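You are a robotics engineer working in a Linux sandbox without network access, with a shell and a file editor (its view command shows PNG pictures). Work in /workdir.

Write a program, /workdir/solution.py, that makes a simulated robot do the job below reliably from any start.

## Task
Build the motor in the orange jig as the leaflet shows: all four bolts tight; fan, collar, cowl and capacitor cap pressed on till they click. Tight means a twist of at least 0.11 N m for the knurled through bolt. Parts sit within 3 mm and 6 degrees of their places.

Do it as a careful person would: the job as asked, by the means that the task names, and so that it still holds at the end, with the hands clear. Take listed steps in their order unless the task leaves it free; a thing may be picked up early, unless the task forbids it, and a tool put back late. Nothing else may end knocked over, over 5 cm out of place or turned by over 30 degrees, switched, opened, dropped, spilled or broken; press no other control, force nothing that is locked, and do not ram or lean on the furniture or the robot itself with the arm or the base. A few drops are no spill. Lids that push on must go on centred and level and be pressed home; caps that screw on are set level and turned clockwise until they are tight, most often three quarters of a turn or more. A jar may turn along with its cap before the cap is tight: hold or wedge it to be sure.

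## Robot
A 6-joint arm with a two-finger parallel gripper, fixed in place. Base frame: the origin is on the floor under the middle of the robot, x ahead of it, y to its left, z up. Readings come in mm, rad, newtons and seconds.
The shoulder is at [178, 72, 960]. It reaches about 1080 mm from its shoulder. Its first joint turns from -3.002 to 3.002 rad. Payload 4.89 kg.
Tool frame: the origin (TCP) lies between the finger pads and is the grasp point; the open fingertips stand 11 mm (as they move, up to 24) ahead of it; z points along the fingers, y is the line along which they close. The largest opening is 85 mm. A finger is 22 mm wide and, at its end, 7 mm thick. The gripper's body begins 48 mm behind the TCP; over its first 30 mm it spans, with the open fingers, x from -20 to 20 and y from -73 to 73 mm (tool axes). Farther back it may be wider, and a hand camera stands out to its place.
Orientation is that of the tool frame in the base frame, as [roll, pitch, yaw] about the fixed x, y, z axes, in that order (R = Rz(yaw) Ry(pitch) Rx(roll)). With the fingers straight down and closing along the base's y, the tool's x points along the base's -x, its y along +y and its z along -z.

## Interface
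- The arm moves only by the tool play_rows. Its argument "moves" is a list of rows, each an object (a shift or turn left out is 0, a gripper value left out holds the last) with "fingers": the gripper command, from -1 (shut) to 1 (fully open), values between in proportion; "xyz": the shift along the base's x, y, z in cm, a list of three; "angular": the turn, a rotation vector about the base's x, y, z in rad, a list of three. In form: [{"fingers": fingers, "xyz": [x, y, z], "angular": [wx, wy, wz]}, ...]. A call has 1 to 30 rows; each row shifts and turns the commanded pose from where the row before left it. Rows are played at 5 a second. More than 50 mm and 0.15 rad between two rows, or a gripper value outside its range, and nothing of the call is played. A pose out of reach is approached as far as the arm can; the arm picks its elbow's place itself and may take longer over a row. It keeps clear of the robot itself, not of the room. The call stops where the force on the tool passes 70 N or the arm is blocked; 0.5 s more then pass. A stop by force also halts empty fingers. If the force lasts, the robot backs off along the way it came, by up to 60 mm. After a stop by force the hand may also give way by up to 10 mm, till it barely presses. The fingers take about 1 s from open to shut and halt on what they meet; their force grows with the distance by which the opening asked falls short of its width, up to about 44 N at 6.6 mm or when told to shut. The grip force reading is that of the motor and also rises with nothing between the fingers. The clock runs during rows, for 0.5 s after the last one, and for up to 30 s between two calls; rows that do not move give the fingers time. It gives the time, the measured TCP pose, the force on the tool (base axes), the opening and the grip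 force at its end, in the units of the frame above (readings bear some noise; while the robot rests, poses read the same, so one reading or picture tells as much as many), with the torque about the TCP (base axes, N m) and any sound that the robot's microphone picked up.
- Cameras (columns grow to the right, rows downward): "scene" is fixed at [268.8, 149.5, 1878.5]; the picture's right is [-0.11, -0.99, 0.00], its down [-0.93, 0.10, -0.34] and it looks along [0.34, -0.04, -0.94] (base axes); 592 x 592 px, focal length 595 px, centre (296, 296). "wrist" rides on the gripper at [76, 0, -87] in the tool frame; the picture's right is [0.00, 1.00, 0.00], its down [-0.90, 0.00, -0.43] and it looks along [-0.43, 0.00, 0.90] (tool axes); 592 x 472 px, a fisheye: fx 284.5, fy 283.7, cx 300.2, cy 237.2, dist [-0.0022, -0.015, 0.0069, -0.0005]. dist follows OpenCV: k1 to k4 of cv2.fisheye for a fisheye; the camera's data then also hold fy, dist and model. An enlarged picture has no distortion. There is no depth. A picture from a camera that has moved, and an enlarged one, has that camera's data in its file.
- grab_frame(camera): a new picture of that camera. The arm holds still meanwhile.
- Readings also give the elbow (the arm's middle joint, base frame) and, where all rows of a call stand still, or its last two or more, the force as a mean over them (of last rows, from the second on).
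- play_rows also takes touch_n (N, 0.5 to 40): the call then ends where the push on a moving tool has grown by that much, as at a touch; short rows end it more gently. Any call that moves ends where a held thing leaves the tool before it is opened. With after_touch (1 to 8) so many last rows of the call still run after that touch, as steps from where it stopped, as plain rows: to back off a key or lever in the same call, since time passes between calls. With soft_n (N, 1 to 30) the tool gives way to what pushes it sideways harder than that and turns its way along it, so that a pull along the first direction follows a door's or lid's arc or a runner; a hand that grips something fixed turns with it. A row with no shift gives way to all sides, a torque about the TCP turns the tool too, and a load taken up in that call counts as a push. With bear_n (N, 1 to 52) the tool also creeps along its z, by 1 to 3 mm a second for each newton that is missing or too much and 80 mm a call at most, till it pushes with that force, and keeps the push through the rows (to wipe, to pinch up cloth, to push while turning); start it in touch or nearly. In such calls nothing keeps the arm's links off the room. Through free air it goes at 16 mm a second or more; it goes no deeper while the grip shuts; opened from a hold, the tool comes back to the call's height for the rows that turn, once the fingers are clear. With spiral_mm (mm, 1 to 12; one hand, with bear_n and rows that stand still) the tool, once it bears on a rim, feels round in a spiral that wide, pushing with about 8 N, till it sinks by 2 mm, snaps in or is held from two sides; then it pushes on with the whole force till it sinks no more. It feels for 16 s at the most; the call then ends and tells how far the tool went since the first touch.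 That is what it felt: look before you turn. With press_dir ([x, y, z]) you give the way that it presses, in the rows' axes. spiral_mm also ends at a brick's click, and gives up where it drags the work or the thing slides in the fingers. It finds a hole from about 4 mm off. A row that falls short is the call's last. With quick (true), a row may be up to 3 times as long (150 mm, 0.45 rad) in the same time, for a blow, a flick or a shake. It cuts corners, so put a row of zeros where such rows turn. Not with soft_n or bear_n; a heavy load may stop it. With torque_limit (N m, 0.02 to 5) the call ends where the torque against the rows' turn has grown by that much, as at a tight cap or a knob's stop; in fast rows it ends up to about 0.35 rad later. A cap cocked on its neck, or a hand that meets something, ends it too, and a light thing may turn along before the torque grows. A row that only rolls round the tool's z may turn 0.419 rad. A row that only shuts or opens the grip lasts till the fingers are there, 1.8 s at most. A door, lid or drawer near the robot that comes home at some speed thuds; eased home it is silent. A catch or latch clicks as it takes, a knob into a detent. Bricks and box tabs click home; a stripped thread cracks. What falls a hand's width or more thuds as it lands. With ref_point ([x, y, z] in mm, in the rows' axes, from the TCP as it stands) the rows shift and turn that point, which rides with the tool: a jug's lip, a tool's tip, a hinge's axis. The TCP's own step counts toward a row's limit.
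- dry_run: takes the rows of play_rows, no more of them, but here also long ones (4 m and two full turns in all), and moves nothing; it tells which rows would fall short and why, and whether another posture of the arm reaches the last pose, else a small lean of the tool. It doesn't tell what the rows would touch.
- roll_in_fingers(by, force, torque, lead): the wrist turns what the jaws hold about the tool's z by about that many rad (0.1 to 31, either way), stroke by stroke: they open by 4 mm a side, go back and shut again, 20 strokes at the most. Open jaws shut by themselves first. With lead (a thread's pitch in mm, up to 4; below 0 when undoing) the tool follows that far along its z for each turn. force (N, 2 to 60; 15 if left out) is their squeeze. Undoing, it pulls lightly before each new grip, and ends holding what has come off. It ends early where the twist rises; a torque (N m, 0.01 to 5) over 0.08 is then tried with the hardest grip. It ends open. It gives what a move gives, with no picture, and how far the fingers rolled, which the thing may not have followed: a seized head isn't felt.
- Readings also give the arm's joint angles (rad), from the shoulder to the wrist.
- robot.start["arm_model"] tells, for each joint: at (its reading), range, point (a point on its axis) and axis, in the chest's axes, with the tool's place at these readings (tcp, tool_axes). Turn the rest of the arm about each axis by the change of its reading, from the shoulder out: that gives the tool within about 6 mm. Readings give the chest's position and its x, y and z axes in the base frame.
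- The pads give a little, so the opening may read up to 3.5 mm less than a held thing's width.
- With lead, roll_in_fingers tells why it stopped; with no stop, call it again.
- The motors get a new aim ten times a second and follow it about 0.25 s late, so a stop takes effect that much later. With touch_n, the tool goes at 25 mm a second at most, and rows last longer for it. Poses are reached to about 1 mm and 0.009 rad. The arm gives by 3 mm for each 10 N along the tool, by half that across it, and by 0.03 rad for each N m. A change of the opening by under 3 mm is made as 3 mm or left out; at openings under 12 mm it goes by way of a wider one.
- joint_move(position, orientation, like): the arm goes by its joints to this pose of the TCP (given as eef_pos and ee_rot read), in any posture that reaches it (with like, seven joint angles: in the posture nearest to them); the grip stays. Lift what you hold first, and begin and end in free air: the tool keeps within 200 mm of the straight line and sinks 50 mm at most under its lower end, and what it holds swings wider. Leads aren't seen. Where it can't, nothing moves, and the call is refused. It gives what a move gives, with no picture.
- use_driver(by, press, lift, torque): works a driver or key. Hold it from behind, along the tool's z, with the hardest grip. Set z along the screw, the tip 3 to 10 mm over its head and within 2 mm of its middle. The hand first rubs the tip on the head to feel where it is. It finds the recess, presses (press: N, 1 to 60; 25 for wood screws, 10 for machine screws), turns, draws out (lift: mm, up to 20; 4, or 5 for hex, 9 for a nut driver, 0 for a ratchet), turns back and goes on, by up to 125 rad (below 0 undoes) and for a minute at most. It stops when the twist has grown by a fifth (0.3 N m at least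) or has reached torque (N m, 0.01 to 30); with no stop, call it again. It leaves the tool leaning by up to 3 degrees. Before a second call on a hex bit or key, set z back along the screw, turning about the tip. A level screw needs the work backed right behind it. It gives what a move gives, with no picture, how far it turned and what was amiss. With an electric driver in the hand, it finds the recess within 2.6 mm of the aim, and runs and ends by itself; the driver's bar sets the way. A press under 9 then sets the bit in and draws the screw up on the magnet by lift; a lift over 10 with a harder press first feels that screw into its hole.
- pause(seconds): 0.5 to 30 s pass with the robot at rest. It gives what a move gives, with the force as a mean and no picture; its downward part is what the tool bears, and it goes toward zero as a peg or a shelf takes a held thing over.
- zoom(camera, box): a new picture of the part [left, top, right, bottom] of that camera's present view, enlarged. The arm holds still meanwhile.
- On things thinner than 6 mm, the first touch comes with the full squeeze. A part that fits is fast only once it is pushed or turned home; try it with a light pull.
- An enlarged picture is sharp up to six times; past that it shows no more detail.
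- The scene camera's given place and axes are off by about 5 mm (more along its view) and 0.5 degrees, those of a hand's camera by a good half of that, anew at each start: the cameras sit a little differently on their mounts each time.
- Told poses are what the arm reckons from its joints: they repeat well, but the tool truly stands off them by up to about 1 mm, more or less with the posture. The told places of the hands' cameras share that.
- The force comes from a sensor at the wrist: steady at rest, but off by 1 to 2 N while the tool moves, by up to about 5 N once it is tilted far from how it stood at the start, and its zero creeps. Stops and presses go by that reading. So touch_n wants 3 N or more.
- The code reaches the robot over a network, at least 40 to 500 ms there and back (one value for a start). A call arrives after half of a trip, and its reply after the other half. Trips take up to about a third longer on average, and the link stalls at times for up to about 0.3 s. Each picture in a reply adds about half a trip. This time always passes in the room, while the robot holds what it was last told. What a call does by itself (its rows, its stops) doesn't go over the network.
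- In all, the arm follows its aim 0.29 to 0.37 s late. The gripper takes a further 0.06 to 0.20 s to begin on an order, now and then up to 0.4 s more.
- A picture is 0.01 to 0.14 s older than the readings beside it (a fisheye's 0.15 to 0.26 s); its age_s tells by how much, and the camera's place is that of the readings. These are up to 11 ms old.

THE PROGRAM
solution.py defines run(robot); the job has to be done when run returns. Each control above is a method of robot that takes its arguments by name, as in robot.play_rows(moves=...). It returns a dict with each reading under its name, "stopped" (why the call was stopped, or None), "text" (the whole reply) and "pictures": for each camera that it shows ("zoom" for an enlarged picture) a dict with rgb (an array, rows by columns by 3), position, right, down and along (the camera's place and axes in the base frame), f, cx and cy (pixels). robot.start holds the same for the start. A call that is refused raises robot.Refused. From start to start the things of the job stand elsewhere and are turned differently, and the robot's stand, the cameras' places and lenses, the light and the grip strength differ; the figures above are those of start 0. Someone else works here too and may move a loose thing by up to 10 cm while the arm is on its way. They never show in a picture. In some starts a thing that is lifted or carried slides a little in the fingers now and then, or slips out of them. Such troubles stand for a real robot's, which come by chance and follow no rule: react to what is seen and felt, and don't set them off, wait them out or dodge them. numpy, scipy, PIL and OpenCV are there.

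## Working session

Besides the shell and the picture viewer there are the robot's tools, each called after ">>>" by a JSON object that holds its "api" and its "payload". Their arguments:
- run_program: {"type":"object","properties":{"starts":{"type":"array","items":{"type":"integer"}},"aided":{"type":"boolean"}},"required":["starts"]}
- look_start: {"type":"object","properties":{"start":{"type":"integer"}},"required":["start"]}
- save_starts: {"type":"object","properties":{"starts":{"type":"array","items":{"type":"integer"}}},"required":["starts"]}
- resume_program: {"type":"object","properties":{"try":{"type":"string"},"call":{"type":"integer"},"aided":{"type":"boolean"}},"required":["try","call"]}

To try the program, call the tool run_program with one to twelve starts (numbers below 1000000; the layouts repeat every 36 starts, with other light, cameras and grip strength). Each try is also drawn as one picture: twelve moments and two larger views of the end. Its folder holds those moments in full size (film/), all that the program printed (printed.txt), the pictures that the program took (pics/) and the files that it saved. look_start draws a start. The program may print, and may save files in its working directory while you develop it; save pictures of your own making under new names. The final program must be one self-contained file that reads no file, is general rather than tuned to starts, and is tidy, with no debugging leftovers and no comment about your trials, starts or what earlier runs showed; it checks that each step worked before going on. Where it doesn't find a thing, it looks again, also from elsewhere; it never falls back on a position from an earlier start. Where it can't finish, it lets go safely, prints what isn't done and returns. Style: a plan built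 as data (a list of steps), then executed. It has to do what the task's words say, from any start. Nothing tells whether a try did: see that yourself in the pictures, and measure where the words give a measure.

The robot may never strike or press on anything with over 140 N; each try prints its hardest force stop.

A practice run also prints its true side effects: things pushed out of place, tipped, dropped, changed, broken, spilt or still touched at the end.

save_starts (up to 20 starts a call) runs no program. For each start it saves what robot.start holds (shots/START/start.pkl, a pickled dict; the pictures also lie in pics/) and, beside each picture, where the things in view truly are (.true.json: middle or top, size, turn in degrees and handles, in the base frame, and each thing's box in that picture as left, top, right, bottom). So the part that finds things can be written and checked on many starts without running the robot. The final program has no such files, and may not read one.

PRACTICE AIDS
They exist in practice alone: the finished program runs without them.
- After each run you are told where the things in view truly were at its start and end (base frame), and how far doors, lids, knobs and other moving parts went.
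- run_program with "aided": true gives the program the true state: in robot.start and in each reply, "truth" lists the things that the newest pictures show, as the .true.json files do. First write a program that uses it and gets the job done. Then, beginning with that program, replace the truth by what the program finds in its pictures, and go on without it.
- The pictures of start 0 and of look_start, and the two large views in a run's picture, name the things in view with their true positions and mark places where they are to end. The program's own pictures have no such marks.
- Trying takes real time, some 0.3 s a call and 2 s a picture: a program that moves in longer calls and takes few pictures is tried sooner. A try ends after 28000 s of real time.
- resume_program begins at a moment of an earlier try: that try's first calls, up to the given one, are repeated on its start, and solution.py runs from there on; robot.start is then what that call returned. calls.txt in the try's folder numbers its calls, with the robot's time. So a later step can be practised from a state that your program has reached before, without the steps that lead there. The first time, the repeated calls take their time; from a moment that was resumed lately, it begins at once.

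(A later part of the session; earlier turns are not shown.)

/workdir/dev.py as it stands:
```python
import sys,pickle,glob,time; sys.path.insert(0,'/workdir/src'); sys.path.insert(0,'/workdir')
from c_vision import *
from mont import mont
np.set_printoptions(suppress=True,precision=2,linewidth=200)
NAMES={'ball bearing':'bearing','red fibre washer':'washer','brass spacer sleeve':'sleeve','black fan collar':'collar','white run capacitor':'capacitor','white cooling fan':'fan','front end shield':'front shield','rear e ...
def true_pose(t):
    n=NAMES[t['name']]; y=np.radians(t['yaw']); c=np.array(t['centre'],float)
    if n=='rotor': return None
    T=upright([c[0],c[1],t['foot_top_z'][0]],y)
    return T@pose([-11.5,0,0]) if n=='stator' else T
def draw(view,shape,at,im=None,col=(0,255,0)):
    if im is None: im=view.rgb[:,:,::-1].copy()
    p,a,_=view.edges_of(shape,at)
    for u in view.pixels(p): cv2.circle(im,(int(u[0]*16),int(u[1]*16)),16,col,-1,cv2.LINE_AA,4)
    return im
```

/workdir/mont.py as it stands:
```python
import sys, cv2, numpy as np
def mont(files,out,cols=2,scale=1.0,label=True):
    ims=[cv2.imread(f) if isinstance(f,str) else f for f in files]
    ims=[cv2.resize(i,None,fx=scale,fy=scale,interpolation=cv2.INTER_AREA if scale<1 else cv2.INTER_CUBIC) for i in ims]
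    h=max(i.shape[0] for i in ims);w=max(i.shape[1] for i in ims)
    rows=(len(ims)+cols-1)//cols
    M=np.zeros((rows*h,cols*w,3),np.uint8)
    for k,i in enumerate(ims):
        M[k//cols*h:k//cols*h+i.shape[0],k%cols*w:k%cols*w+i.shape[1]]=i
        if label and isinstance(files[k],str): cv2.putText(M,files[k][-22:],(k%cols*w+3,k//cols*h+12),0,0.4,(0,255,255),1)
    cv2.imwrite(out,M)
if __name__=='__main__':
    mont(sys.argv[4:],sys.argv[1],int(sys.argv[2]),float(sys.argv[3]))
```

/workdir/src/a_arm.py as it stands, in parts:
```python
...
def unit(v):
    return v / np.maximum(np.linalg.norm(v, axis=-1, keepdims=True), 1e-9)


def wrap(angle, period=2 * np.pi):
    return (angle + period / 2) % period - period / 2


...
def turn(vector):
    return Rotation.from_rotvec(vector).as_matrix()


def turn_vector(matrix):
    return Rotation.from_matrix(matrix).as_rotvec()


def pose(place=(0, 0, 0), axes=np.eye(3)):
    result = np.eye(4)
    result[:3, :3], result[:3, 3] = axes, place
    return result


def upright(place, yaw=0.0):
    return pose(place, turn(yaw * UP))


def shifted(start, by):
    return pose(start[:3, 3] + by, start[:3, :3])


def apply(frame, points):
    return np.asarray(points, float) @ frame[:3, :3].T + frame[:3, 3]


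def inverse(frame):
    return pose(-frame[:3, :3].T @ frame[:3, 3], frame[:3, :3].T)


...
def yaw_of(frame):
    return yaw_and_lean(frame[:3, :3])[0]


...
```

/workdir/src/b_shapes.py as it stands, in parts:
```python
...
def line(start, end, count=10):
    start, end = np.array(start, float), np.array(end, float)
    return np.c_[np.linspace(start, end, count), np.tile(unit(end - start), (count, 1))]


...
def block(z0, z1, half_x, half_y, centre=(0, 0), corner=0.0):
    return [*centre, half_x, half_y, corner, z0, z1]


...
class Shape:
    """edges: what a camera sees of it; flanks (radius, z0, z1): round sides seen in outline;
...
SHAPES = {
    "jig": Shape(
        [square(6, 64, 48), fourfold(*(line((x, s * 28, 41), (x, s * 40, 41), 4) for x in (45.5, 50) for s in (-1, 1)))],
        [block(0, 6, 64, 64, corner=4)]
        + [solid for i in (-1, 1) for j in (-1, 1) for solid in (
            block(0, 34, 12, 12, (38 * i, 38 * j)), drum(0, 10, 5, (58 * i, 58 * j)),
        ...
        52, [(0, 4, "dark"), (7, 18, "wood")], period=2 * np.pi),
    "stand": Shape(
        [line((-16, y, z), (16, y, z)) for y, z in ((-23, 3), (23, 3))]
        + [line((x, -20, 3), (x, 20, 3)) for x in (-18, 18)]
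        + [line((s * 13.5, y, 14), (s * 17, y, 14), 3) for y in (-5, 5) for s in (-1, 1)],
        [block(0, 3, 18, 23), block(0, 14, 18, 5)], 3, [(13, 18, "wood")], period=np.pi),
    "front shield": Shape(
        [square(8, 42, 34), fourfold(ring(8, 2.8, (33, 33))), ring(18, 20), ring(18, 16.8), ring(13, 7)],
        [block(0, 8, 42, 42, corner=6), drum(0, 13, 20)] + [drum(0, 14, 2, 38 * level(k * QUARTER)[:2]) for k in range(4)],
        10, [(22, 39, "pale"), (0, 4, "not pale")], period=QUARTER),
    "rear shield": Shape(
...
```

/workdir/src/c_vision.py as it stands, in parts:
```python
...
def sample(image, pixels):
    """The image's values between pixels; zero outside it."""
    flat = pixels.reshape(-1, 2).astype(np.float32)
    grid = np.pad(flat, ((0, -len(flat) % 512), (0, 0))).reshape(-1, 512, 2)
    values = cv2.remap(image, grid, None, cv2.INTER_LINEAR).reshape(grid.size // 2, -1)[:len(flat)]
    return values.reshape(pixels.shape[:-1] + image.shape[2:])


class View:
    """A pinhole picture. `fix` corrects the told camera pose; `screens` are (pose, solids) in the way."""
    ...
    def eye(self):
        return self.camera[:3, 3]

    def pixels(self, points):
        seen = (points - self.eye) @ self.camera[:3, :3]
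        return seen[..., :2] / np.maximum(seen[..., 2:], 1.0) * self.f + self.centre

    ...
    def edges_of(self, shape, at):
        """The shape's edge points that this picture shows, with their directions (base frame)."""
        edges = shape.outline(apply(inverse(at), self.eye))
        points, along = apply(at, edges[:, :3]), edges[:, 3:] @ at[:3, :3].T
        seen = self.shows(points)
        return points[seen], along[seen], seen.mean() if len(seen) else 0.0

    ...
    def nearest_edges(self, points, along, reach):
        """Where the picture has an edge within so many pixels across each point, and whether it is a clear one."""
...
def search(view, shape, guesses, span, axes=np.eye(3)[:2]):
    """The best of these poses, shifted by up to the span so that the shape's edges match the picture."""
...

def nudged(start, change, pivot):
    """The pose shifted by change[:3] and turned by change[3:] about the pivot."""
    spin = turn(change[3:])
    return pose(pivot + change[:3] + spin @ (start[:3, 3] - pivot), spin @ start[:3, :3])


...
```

View /workdir/start0/pics/000_scene.png

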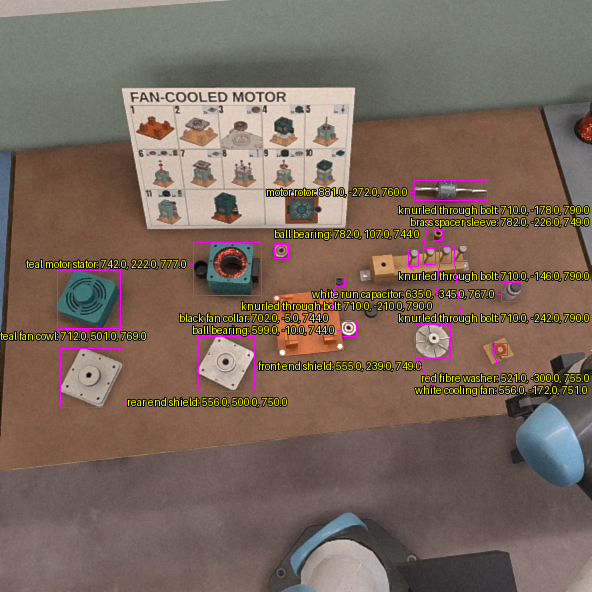

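```bash
cd /workdir; python3 -c "
from dev import *
D=pickle.load(open('data/s3.pkl','rb'))
for t in D['truth']: print(t)
print(D['J'])
print([ (z['tag']) for z in D['log']])
print(D['start'].keys())
mont([z['rgb'][:,:,::-1].copy() for z in D['log'][:8]],'/tmp/a.png',4,0.75)
"; ls runs shots pics
```

```text
{'name': 'front end shield', 'centre': [308.0, 516.0, 749.0], 'size': [84.0, 84.0, 18.0], 'yaw': 133.0, 'tilt': 0, 'foot_top_z': [740.0, 758.0]}
{'name': 'ball bearing', 'centre': [442.0, 392.0, 744.0], 'size': [30.0, 30.0, 9.0], 'yaw': -148.0, 'tilt': 0, 'foot_top_z': [740.0, 749.0]}
{'name': 'teal motor stator', 'centre': [448.0, 587.0, 777.0], 'size': [134.0, 84.0, 74.0], 'yaw': -52.0, 'tilt': 0, 'foot_top_z': [740.0, 813.0]}
{'name': 'motor rotor', 'centre': [655.0, 168.0, 760.0], 'size': [41.0, 41.0, 157.0], 'yaw': -109.0, 'tilt': 90, 'foot_top_z': [737.0, 784.0]}
{'name': 'brass spacer sleeve', 'centre': [606.0, 395.0, 749.0], 'size': [16.0, 16.0, 19.0], 'yaw': -17.0, 'tilt': 0, 'foot_top_z': [740.0, 759.0]}
{'name': 'ball bearing', 'centre': [678.0, 352.0, 744.0], 'size': [30.0, 30.0, 9.0], 'yaw': 94.0, 'tilt': 0, 'foot_top_z': [740.0, 749.0]}
{'name': 'red fibre washer', 'centre': [591.0, 203.0, 755.0], 'size': [24.0, 24.0, 2.0], 'yaw': -40.0, 'tilt': 0, 'foot_top_z': [754.0, 756.0]}
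{'name': 'rear end shield', 'centre': [267.0, 649.0, 750.0], 'size': [92.0, 92.0, 20.0], 'yaw': -165.0, 'tilt': 0, 'foot_top_z': [740.0, 760.0]}
{'name': 'white run capacitor', 'centre': [531.0, 354.0, 767.0], 'size': [25.0, 25.0, 55.0], 'yaw': 18.0, 'tilt': 0, 'foot_top_z': [740.0, 795.0]}
{'name': 'knurled through bolt', 'centre': [747.0, 399.0, 790.0], 'size': [15.0, 15.0, 93.0], 'yaw': -45.0, 'tilt': 0, 'foot_top_z': [744.0, 837.0]}
{'name': 'knurled through bolt', 'centre': [769.0, 376.0, 790.0], 'size': [15.0, 15.0, 93.0], 'yaw': -45.0, 'tilt': 0, 'foot_top_z': [744.0, 837.0]}
{'name': 'knurled through bolt', 'centre': [792.0, 354.0, 790.0], 'size': [15.0, 15.0, 93.0], 'yaw': -45.0, 'tilt': 0, 'foot_top_z': [744.0, 837.0]}
{'name': 'knurled through bolt', 'centre': [815.0, 331.0, 790.0], 'size': [15.0, 15.0, 93.0], 'yaw': -45.0, 'tilt': 0, 'foot_top_z': [744.0, 837.0]}
{'name': 'white cooling fan', 'centre': [629.0, 536.0, 751.0], 'size': [68.0, 68.0, 22.0], 'yaw': -60.0, 'tilt': 0, 'foot_top_z': [740.0, 762.0]}
{'name': 'black fan collar', 'centre': [795.0, 480.0, 744.0], 'size': [17.0, 17.0, 9.0], 'yaw': 125.0, 'tilt': 0, 'foot_top_z': [740.0, 749.0]}
{'name': 'teal fan cowl', 'centre': [308.0, 821.0, 769.0], 'size': [91.0, 91.0, 58.0], 'yaw': 69.0, 'tilt': 0, 'foot_top_z': [740.0, 797.0]}
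[[  0.71  -0.71   0.   530.63]
 [  0.71   0.71   0.   488.1 ]
 [  0.     0.     1.   740.  ]
 [  0.     0.     0.     1.  ]]
['survey', 'survey', 'survey', 'survey', 'survey', 'survey', 'survey', 'survey', 'calib', 'calib', 'calib', 'calib', 'calib', 'calib', 'calib', 'teal fan cowl', 'rear end shield', 'front end shield', 'teal motor stator', 'ball bearing', 'white cooling fan', 'white run capacitor', 'brass spacer sleeve', 'black fan collar', 'ball bearing', 'red fibre washer', 'knurled through bolt', 'motor rotor']
dict_keys(['stopped', 'text', 'clock', 'eef_pos', 'ee_rot', 'wrist_force', 'wrist_torque', 'width', 'grasp_force', 'joint angles', 'elbow', 'chest position', 'chest axes', 'pictures', 'arm_model'])
pics:

runs:
002_start0
004_start0
005_start0
006_start0
007_start0
008_start11
008_start13
008_start16
008_start17
008_start2
008_start3
008_start6
008_start9

shots:
0
1
10
11
12
13
14
15
16
17
18
19
2
3
36
37
38
39
4
40
41
42
43
44
45
46
47
48
49
5
50
51
52
53
54
55
6
7
8
9
```

View /tmp/a.png

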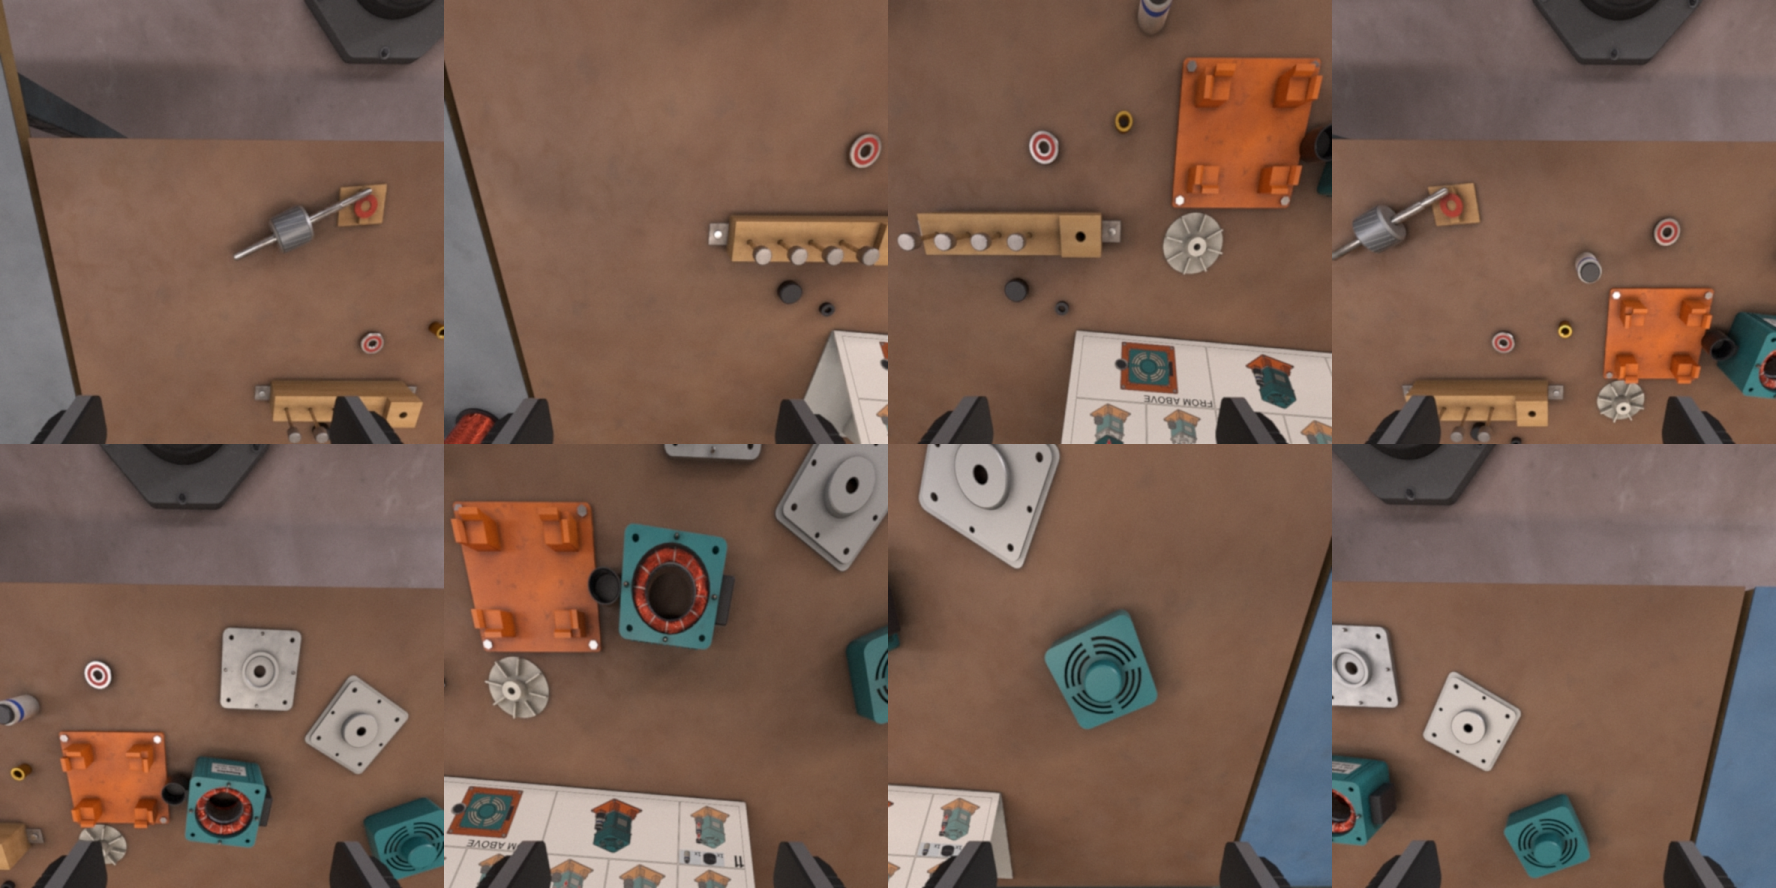

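```bash
cd /workdir; ls shots/16 shots/16/pics; python3 -c "
from dev import *
import json
for s in range(20):
    S=pickle.load(open(f'shots/{s}/start.pkl','rb'))
    sh=np.array(S['arm_model']['point'][0])+S['chest position']
    th={}
    for f in glob.glob(f'shots/{s}/pics/*.true.json'):
        d=json.load(open(f)); d=d if isinstance(d,list) else d.get('things',d)
        for t in d: th[(t['name'],tuple(t['centre']))]=t
    r=sorted([(np.hypot(*(np.array(t['centre'][:2])-sh[:2])),NAMES.get(t['name'],t['name'])) for t in th.values()])
    ro=[t for t in th.values() if t['name']=='motor rotor']
    txt=''
    if ro:
        t=ro[0]; c=np.array(t['centre'][:2])-sh[:2]; txt='rotor r %.0f rel %.0f tilt %s z %s'%(np.hypot(*c),np.degrees(wrap(np.radians(t['yaw']+90)-np.arctan2(c[1],c[0]))),t['tilt'],t['centre'][2])
    print(s,sh.round(),len(r),'min %.0f %s'%r[0],' | '.join('%s %.0f'%(n,d) for d,n in r[::-1][:3]),'||',txt)
"
```

```text
shots/16:
pics
start.pkl

shots/16/pics:
000_scene.json
000_scene.png
000_scene.true.json
000_wrist.json
000_wrist.png
000_wrist.true.json
0 [ 60.   0. 960.] 16 min 525 fan rotor 865 | cowl 822 | sleeve 756 || rotor r 865 rel 100 tilt 90 z 760.0
1 [ 60.  -0. 960.] 16 min 519 fan sleeve 909 | cowl 858 | bearing 834 || rotor r 635 rel 171 tilt 90 z 760.0
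2 [ 60.   0. 960.] 16 min 453 sleeve cowl 948 | bearing 875 | collar 782 || rotor r 720 rel -105 tilt 90 z 760.0
3 [ 60.   0. 960.] 16 min 547 bearing collar 878 | cowl 858 | bolt 824 || rotor r 618 rel -35 tilt 90 z 760.0
4 [ 60.   0. 960.] 16 min 546 front shield cowl 885 | sleeve 863 | bearing 832 || rotor r 790 rel -10 tilt 90 z 760.0
5 [ 60.   0. 960.] 16 min 624 rear shield front shield 951 | rotor 897 | collar 892 || rotor r 897 rel 42 tilt 90 z 760.0
6 [ 60.   0. 960.] 16 min 621 washer rear shield 887 | collar 814 | bolt 807 || rotor r 660 rel 5 tilt 90 z 766.0
7 [ 60.  -0. 960.] 16 min 537 washer cowl 977 | sleeve 870 | rotor 851 || rotor r 851 rel -122 tilt 88 z 760.0
8 [ 60.   0. 960.] 16 min 557 capacitor cowl 874 | bolt 871 | bolt 860 || rotor r 610 rel -127 tilt 90 z 760.0
9 [ 60.  -0. 960.] 16 min 555 front shield bearing 918 | cowl 867 | fan 866 || rotor r 566 rel 173 tilt 90 z 760.0
10 [ 60.   0. 960.] 16 min 503 sleeve cowl 924 | collar 791 | bolt 745 || rotor r 666 rel 152 tilt 90 z 760.0
11 [ 60.   0. 960.] 16 min 509 bearing cowl 902 | capacitor 810 | collar 806 || rotor r 797 rel -129 tilt 90 z 760.0
12 [ 60.   0. 960.] 16 min 560 fan bearing 935 | collar 862 | bolt 824 || rotor r 705 rel 19 tilt 90 z 760.0
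13 [ 60.   0. 960.] 16 min 567 capacitor cowl 991 | stator 909 | bearing 892 || rotor r 735 rel -123 tilt 73 z 767.0
14 [ 60.   0. 960.] 16 min 592 bearing cowl 996 | stator 906 | bolt 890 || rotor r 668 rel -91 tilt 90 z 760.0
15 [ 60.   0. 960.] 16 min 590 collar cowl 990 | stator 915 | bearing 914 || rotor r 692 rel 168 tilt 90 z 760.0
16 [ 60.   0. 960.] 16 min 631 front shield rotor 1034 | bolt 918 | bolt 908 || rotor r 1034 rel 50 tilt 90 z 760.0
17 [ 60.  -0. 960.] 16 min 688 washer collar 1018 | cowl 1014 | bolt 918 || rotor r 690 rel -163 tilt 90 z 760.0
18 [ 60.   0. 960.] 16 min 632 front shield bearing 896 | sleeve 893 | bolt 889 || rotor r 659 rel 132 tilt 90 z 760.0
19 [ 60.   0. 960.] 16 min 525 fan bolt 856 | bolt 838 | bolt 821 || rotor r 640 rel 22 tilt 90 z 760.0
```

```bash
cd /workdir; cat > t2.py <<'E'
from dev import *
L=pickle.load(open('geo0.pkl','rb'))+pickle.load(open('geo1.pkl','rb')); he=np.load('he0.npy'); fix=pose(he[:3],turn(he[3:])); Z=741.15
def rect(z,hx,hy,n=10,m=2): return [line((-hx+m,s*hy,z),(hx-m,s*hy,z),n) for s in(-1,1)]+[line((s*hx,-hy+m,z),(s*hx,hy-m,z),n) for s in(-1,1)]
V=[View(z,fix) for z in L if z['tag']=='washer']; print(len(V))
T=upright([521.9,-301,Z],np.radians(15))
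ims=[]
for v in V[:6]:
    out=[]
    for z in (3,14):
        g=np.stack(np.meshgrid(np.linspace(-30,30,300),np.linspace(30,-30,300)),-1); P=apply(T,np.dstack([g,np.full((300,300),z)]))
        im=sample(v.rgb,v.pixels(P))[:,:,::-1].copy()
        for k in range(0,300,50): im[k,::3]=0; im[::3,k]=0
        out.append(im)
    ims.append(np.vstack(out))
mont(ims,'/tmp/a.png',6,1)
E
python3 t2.py; python3 -c "
from dev import *
import json
for s in range(20):
    for f in glob.glob(f'shots/{s}/pics/*scene.true.json'):
        d=json.load(open(f)); d=d if isinstance(d,list) else d.get('things',d)
        for t in d:
            if t['tilt'] and t['name']!='motor rotor' or (t['foot_top_z'][0]!=740 and not any(k in t['name'] for k in ('rotor','bolt','washer'))): print(s,t['name'],t['tilt'],t['foot_top_z'])
"
```

```text
5
```

View /tmp/a.png

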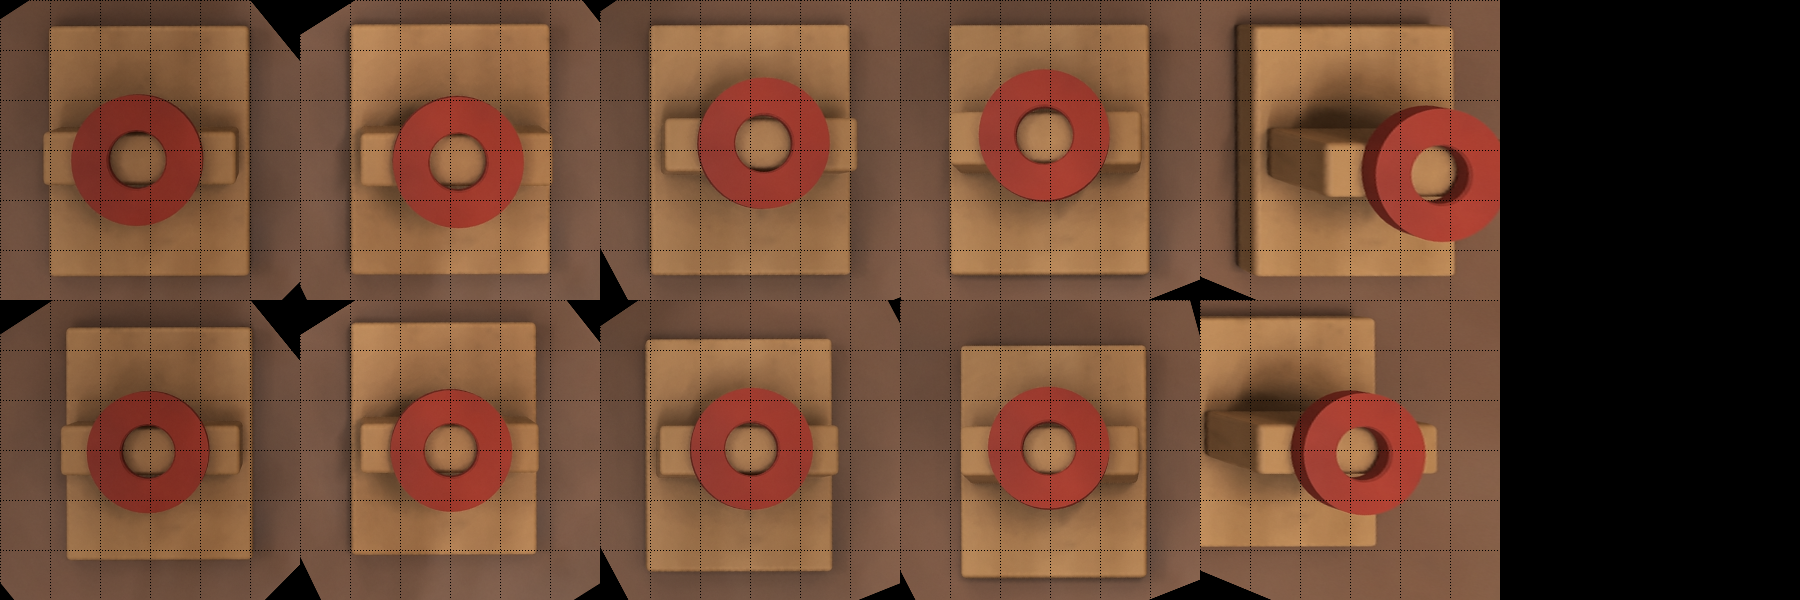

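```bash
cd /workdir; python3 - <<'E'
import re
p='src/b_shapes.py'; s=open(p).read()
old=s[s.index('    "stand": Shape('):s.index('    "front shield": Shape(')]
new='''    "stand": Shape(
        [line((-18, y, 3), (18, y, 3)) for y in (-25, 25)] + [line((x, -23, 3), (x, 23, 3)) for x in (-20, 20)]
        + [line((s * 13.5, y, 14), (s * 17, y, 14), 3) for y in (-5, 5) for s in (-1, 1)],
        [block(0, 3, 20, 25), block(0, 14, 18, 5)], 3, [(13, 18, "wood")], period=np.pi),
    "leaflet": Shape(
        [line((0, -200, 0), (0, 200, 0), 30), line((163, -200, 260), (163, 200, 260), 30)]
        + [line((8, y, 13), (155, y, 247), 20) for y in (-210, 210)],
        [block(0, 26 * (k + 1), 163 - 16.3 * k, 210, (163, 0)) for k in range(10)], 0, [], period=2 * np.pi),
'''
s=s.replace(old,new); open(p,'w').write(s)
p='src/c_vision.py'; s=open(p).read()
old=s[s.index('def nudged('):]
new='''def nudged(start, change, pivot=np.zeros(3), axes=np.eye(3)):
    """The pose shifted by change[:3] and turned by change[3:] about the pivot, both along these axes."""
    spin = turn(axes @ change[3:])
    return pose(pivot + axes @ change[:3] + spin @ (start[:3, 3] - pivot), spin @ start[:3, :3])


LYING = (5, 5, 0.3, 0.002, 0.002, 0.2)


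def fit(views, shape, start, spread=LYING, axes=np.eye(3), reaches=(4, 3, 2)):
    """Draws the shape's edges onto those in the pictures. `spread` tells how far the start may be off (shifts
    and turns along the axes). Returns the pose and the share of the edges that were found where they should be."""
    spread, change = np.array(spread, float), np.zeros(6)
    pivot, at, share = apply(start, [0, 0, shape.edges[:, 2].mean()]), start, 0.0
    for reach in reaches:
        found, count, shown = [], 0, 0.0
        for view in views:
            points, along, part = view.edges_of(shape, at)
            if len(points) > 8:
                pixels, normal, clear = view.nearest_edges(points, along, reach)
                found.append((view, apply(inverse(at), points[clear]), pixels[clear], normal[clear]))
                count, shown = count + len(points), max(shown, part)
        if sum(len(item[1]) for item in found) < 8:
            return start, 0.0

        def misses(change):
            trial = nudged(start, change, pivot, axes)
            return np.concatenate([((v.pixels(apply(trial, p)) - u) * n).sum(1) for v, p, u, n in found])

        change = settle(misses, change, spread, 0.2 * reach, 120 * len(found))
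        at = nudged(start, change, pivot, axes)
        share = (np.abs(misses(change)) < 0.8).sum() / count * min(1.0, shown / 0.5)
    return at, share


def settle(misses, change, spread, tolerance, trust):
    """Least squares that pay little heed to misses beyond the tolerance."""
    steps = np.diag(np.tile([1e-2] * 3 + [1e-4] * 3, len(change) // 6))
    for _ in range(4):
        miss = misses(change)
        slopes = np.stack([(misses(change + step) - miss) / step.sum() for step in steps], 1)
        weight = trust / len(miss) / (1 + (miss / tolerance) ** 2)
        change = change - np.linalg.solve(slopes.T @ (weight[:, None] * slopes) + np.diag(spread ** -2),
                                          slopes.T @ (weight * miss) + change / spread ** 2)
    return change


def calibrate(views, shape, start):
    """The error of the camera's mount, and the shape's pose, from several views of a thing that stands still."""
    spread, change = np.array([4, 4, 6, 0.01, 0.01, 0.01, 20, 20, 20, 0.001, 0.001, 0.1]), np.zeros(12)
    guesses = [fit([view], shape, search(view, shape, [start], 8), (5, 5, 5, 0.01, 0.01, 0.05))[0] for view in views]
    for reach in (2, 3, 2):
        found = []
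        for view, guess in zip(views, guesses):
            points, along, _ = view.edges_of(shape, guess)
            pixels, normal, clear = view.nearest_edges(points, along, reach)
            found.append((view, apply(inverse(guess), points[clear]), pixels[clear], normal[clear]))

        def misses(change):
            at = nudged(start, change[6:], start[:3, 3])
            for view in views:
                view.camera = view.told @ nudged(np.eye(4), change[:6])
            return np.concatenate([((v.pixels(apply(at, p)) - u) * n).sum(1) for v, p, u, n in found])

        for tolerance in (10, 2, 0.7):
            change = settle(misses, change, spread, tolerance, 30 * len(views))
        share = (np.abs(misses(change)) < 1).mean()
        guesses = [nudged(start, change[6:], start[:3, 3])] * len(views)
    return nudged(np.eye(4), change[:6]), guesses[0], share
'''
s=s.replace(old,new); open(p,'w').write(s)
E
cat > t3.py <<'E'
from dev import *
for s in (2,3,6,9,11,13,16,17):
    D=pickle.load(open(f'data/s{s}.pkl','rb')); t0=time.time()
    V=[View(z) for z in D['log'] if z['tag']=='calib']
    fix,J,q=calibrate(V,SHAPES['jig'],D['J'])
    out=[]
    for t in D['truth']:
        T=true_pose(t)
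        zs=[z for z in D['log'] if z['tag']==t['name'] and np.linalg.norm(z['P'][:2]-np.array(t['centre'][:2]))<1]
        if T is None or not zs or 'stator' in t['name']: continue
        v=View(zs[0],fix); sh=SHAPES[NAMES[t['name']]]; T=shifted(T,[0,0,J[2,3]-740])
        at,qq=fit([v],sh,search(v,sh,[T],3),(5,5,3,.002,.002,.2)); out.append(np.r_[at[:3,3]-T[:3,3],qq])
    out=np.array(out)
    f2=[calibrate([View(z) for k,z in enumerate(z for z in D['log'] if z['tag']=='calib') if k!=j],SHAPES['jig'],D['J'])[0][:3,3] for j in (0,3,4)]
    print(s,'%.1fs'%(time.time()-t0),fix[:3,3],np.degrees(turn_vector(fix[:3,:3])),J[:3,3]-D['J'][:3,3],round(np.degrees(yaw_of(J)),2),round(q,2),'| parts',np.median(out,0),out.std(0),'loo',np.std(f2,0))
E
python3 t3.py
```

```text
2 2.9s [-1.37  1.89  2.31] [ 0.05  0.08 -0.28] [-1.15 -0.34  1.2 ] 45.15 0.95 | parts [-1.45 -0.48 -0.28  0.86] [0.36 0.32 0.59 0.09] loo [0.03 0.29 0.27]
3 2.8s [0.99 1.07 1.17] [ 0.39  0.22 -0.31] [-0.22 -1.13  1.39] 45.06 0.9 | parts [ 0.17 -0.91  0.09  0.75] [0.39 0.43 0.27 0.13] loo [0.07 0.04 0.1 ]
6 2.8s [-0.1  -0.53 -0.42] [-0.22  0.06 -0.08] [-1.14  0.57  0.44] 45.19 0.96 | parts [-1.65  0.66 -0.1   0.94] [0.27 0.26 0.65 0.1 ] loo [0.04 0.07 0.09]
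9 2.8s [ 0.07 -2.05  0.87] [ 0.2  -0.21  0.03] [-0.73 -0.56  1.11] -45.01 0.93 | parts [-0.94 -1.06 -0.3   0.98] [0.41 0.29 0.43 0.08] loo [0.07 0.15 0.15]
11 2.7s [-0.09 -0.77 -0.76] [ 0.03 -0.33 -0.18] [0.47 0.09 0.15] 45.13 0.95 | parts [ 0.02 -0.31 -0.12  0.86] [0.39 0.38 0.56 0.11] loo [0.11 0.26 0.28]
13 2.8s [ 0.64  2.06 -0.24] [ 0.26  0.23 -0.23] [1.7  0.5  2.84] 45.11 0.8 | parts [1.43 0.25 0.15 0.85] [0.4  0.3  0.43 0.15] loo [0.14 0.08 0.2 ]
16 2.8s [ 2.28 -0.18 -0.47] [0.19 0.04 0.12] [ 0.83 -1.23  0.36] 44.88 0.92 | parts [ 0.49 -0.64  0.25  0.94] [0.55 0.46 0.74 0.11] loo [0.12 0.45 0.48]
17 2.9s [ 0.26  0.61 -4.94] [-0.27 -0.67 -0.18] [0.92 0.27 1.97] 45.08 0.73 | parts [ 2.82 -0.32  0.97  0.35] [0.6  1.08 1.56 0.1 ] loo [0.61 0.6  0.85]
```

```bash
cd /workdir; cat > t3.py <<'E'
from dev import *
ims=[]
for s in (17,13):
    D=pickle.load(open(f'data/s{s}.pkl','rb')); t0=time.time()
    Z=[z for z in D['log'] if z['tag']=='calib']; V=[View(z) for z in Z]
    fix,J,q=calibrate(V,SHAPES['jig'],D['J'])
    for v,z in zip(V,Z):
        at,qq=fit([v],SHAPES['jig'],search(v,SHAPES['jig'],[J],6),(5,5,5,.01,.01,.1)); print(s,at[:3,3]-J[:3,3],np.degrees(turn_vector(at[:3,:3]@J[:3,:3].T)),round(qq,2),z.get('age_s'),np.round(z['q'],2))
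    ims+=[draw(v,SHAPES['jig'],J) for v in (V[0],V[1],V[3],V[4])]
mont(ims,'/tmp/a.png',4,0.8)
E
python3 t3.py
```

```text
17 [-0.62 -0.23  0.04] [-0.44  0.44  0.06] 0.57 0.224 [ 0.63  0.74  0.    1.11  1.86  1.57 -0.15]
17 [ 0.33 -0.58 -0.29] [-0.46 -0.48  0.05] 0.59 0.215 [ 0.63  0.75  0.    1.1   1.85  1.57 -1.66]
17 [-0.23  0.22 -0.2 ] [0.57 0.3  0.05] 0.57 0.222 [0.63 0.75 0.   1.1  1.84 1.57 1.34]
17 [3.04 2.65 0.96] [-0.2  -0.19 -0.14] 0.58 0.213 [ 0.58  0.49  0.    1.79  2.72  1.48 -0.18]
17 [-0.21 -0.08 -0.82] [-0.05  0.44  0.06] 0.73 0.228 [ 0.65  1.23  0.    0.17  1.11  1.61 -0.13]
17 [ 0.84  0.87 -0.42] [ 0.37 -0.47  0.02] 0.61 0.216 [ 0.65  1.04  0.    0.54  1.57  1.58 -0.14]
17 [ 2.19 -2.93  2.4 ] [-1.   -0.04 -0.12] 0.56 0.206 [ 0.42  0.61  0.    1.45  2.16  1.18 -1.34]
13 [-0.35  0.01  0.54] [-0.12  0.19  0.02] 0.89 0.177 [0.82 0.67 0.   1.25 1.92 1.57 0.04]
13 [ 0.21 -0.17  0.43] [-0.05 -0.08 -0.04] 0.92 0.19 [ 0.82  0.67  0.    1.24  1.91  1.57 -1.46]
13 [-0.34  0.16  0.31] [0.31 0.28 0.05] 0.93 0.193 [0.83 0.67 0.   1.24 1.91 1.57 1.55]
13 [-0.18 -0.55  0.65] [-0.07  0.06 -0.01] 0.92 0.173 [0.84 0.44 0.   1.88 2.77 1.59 0.04]
13 [-0.17  0.01 -0.15] [ 0.03  0.26 -0.04] 0.96 0.192 [0.82 1.3  0.   0.02 0.94 1.56 0.03]
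13 [0.26 0.32 0.38] [ 0.02  0.08 -0.02] 0.94 0.185 [0.82 0.9  0.   0.81 1.7  1.57 0.04]
13 [ 0.35 -0.57  0.11] [-0.06 -0.05 -0.  ] 0.75 0.166 [ 0.62  0.5   0.    1.66  2.34  1.2  -1.13]
```

View /tmp/a.png

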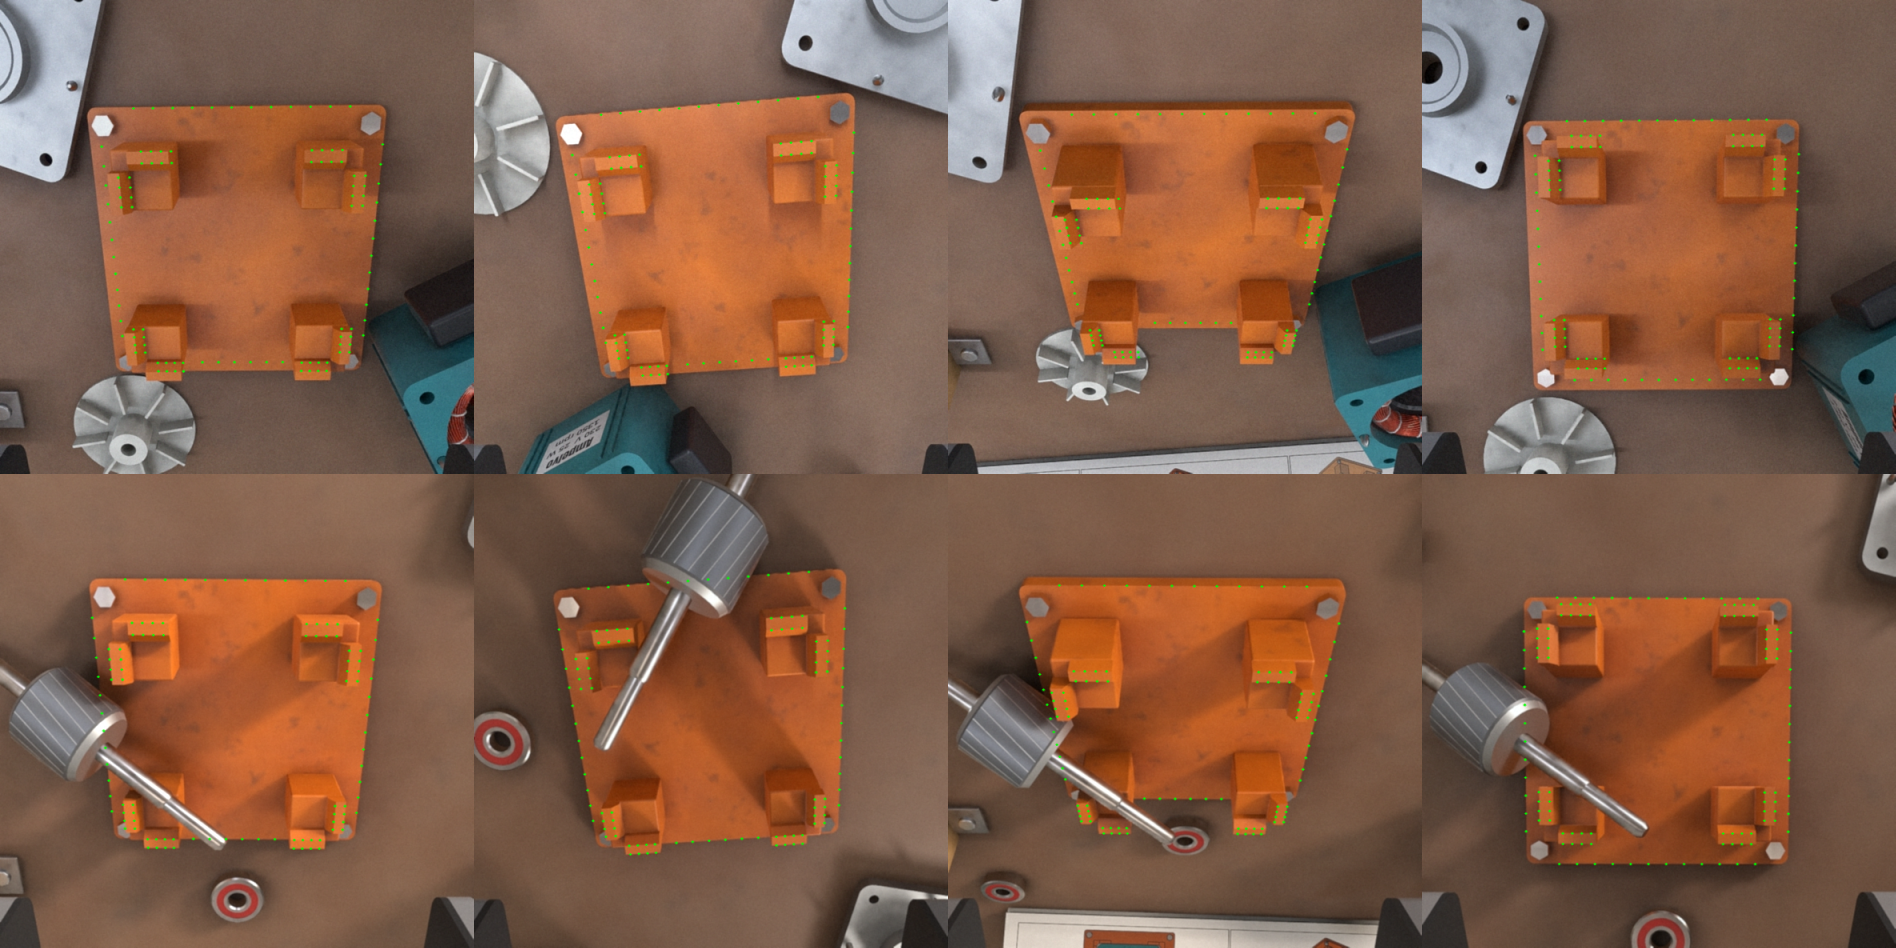

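```bash
cd /workdir; python3 - <<'E'
p='src/c_vision.py'; s=open(p).read()
s=s.replace('''    guesses = [fit([view], shape, search(view, shape, [start], 8), (5, 5, 5, 0.01, 0.01, 0.05))[0] for view in views]
''','''    guesses = []
    for view in views:
        depths = [shifted(start, step * unit(view.eye - start[:3, 3])) for step in range(-15, 16, 3)]
        guesses.append(fit([view], shape, search(view, shape, depths, 8), (5, 5, 5, 0.005, 0.005, 0.05))[0])
''')
open(p,'w').write(s)
E
cat > t3.py <<'E'
from dev import *
R=[]
for s in (2,3,6,9,11,13,16,17):
    D=pickle.load(open(f'data/s{s}.pkl','rb')); t0=time.time()
    V=[View(z) for z in D['log'] if z['tag']=='calib']
    fix,J,q=calibrate(V,SHAPES['jig'],D['J'])
    print(s,'%.1fs'%(time.time()-t0),fix[:3,3],np.degrees(turn_vector(fix[:3,:3])),J[:3,3]-D['J'][:3,3],round(np.degrees(yaw_of(J)),2),round(q,2))
    for v in V:
        p,a,_=v.edges_of(SHAPES['jig'],J); u,n,c=v.nearest_edges(p,a,2)
        loc=apply(inverse(J),p); k=np.abs(loc[:,:2]).argmax(1); out=np.zeros_like(loc); out[np.arange(len(k)),k]=np.sign(loc[np.arange(len(k)),k]); out=out@J[:3,:3].T
        gain=((v.pixels(p+out)-v.pixels(p))*n).sum(1); d=((u-v.pixels(p))*n).sum(1)/gain
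        ang=np.degrees(np.arctan2(((v.eye-p)*out).sum(1),(v.eye-p)[:,2]))
        R+=[(s,np.abs(l[:2]).max().round(1),A,dd) for l,A,dd,cc in zip(loc,ang,d,c) if cc]
R=np.array(R)
for g in (64,50,45.5):
    print(g,' '.join('%d:%.2f±%.2f'%(a,np.median(r),np.subtract(*np.percentile(r,[84,16]))/2) for a in range(-60,60,10) for r in [R[(R[:,1]==g)&(R[:,2]>=a)&(R[:,2]<a+10),3]] if len(r)>20))
E
python3 t3.py
```

```text
2 1.1s [-1.39  1.9   2.31] [ 0.05  0.08 -0.28] [-1.15 -0.33  1.2 ] 45.14 0.95
3 1.1s [1.01 1.06 1.17] [ 0.38  0.22 -0.31] [-0.22 -1.13  1.39] 45.07 0.9
6 1.1s [-0.11 -0.52 -0.42] [-0.22  0.06 -0.08] [-1.14  0.57  0.44] 45.18 0.95
9 1.1s [ 0.06 -2.04  0.87] [ 0.2  -0.21  0.04] [-0.73 -0.56  1.11] -45.01 0.92
11 1.1s [-0.07 -0.79 -0.75] [ 0.02 -0.33 -0.18] [0.47 0.08 0.14] 45.13 0.95
13 1.1s [ 0.65  2.08 -0.23] [ 0.27  0.23 -0.23] [1.7  0.5  2.84] 45.12 0.8
16 1.1s [ 2.29 -0.19 -0.46] [0.19 0.04 0.12] [ 0.84 -1.23  0.36] 44.88 0.91
17 1.1s [ 0.46 -1.66  6.38] [ 0.18 -0.2  -0.06] [0.76 0.13 0.66] 45.15 0.96
64 -50:0.03±0.28 -40:-0.09±0.24 -30:0.12±0.14 -20:0.07±0.15 -10:-0.03±0.08 0:0.12±0.19 10:0.00±0.23 20:0.10±0.13
50 -60:-0.12±0.39 -50:0.04±0.21 -40:0.00±0.27 -30:0.18±0.16 -20:0.02±0.14 -10:0.02±0.23 0:0.01±0.13 10:0.06±0.17 20:0.09±0.16 30:0.10±0.12
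45.5 -60:-0.29±0.39 -50:-0.20±0.17 -40:-0.15±0.21 -30:-0.04±0.16 -20:-0.10±0.15 -10:-0.09±0.16 0:-0.13±0.13 10:-0.01±0.22 20:-0.14±0.29 30:-0.03±0.14
```

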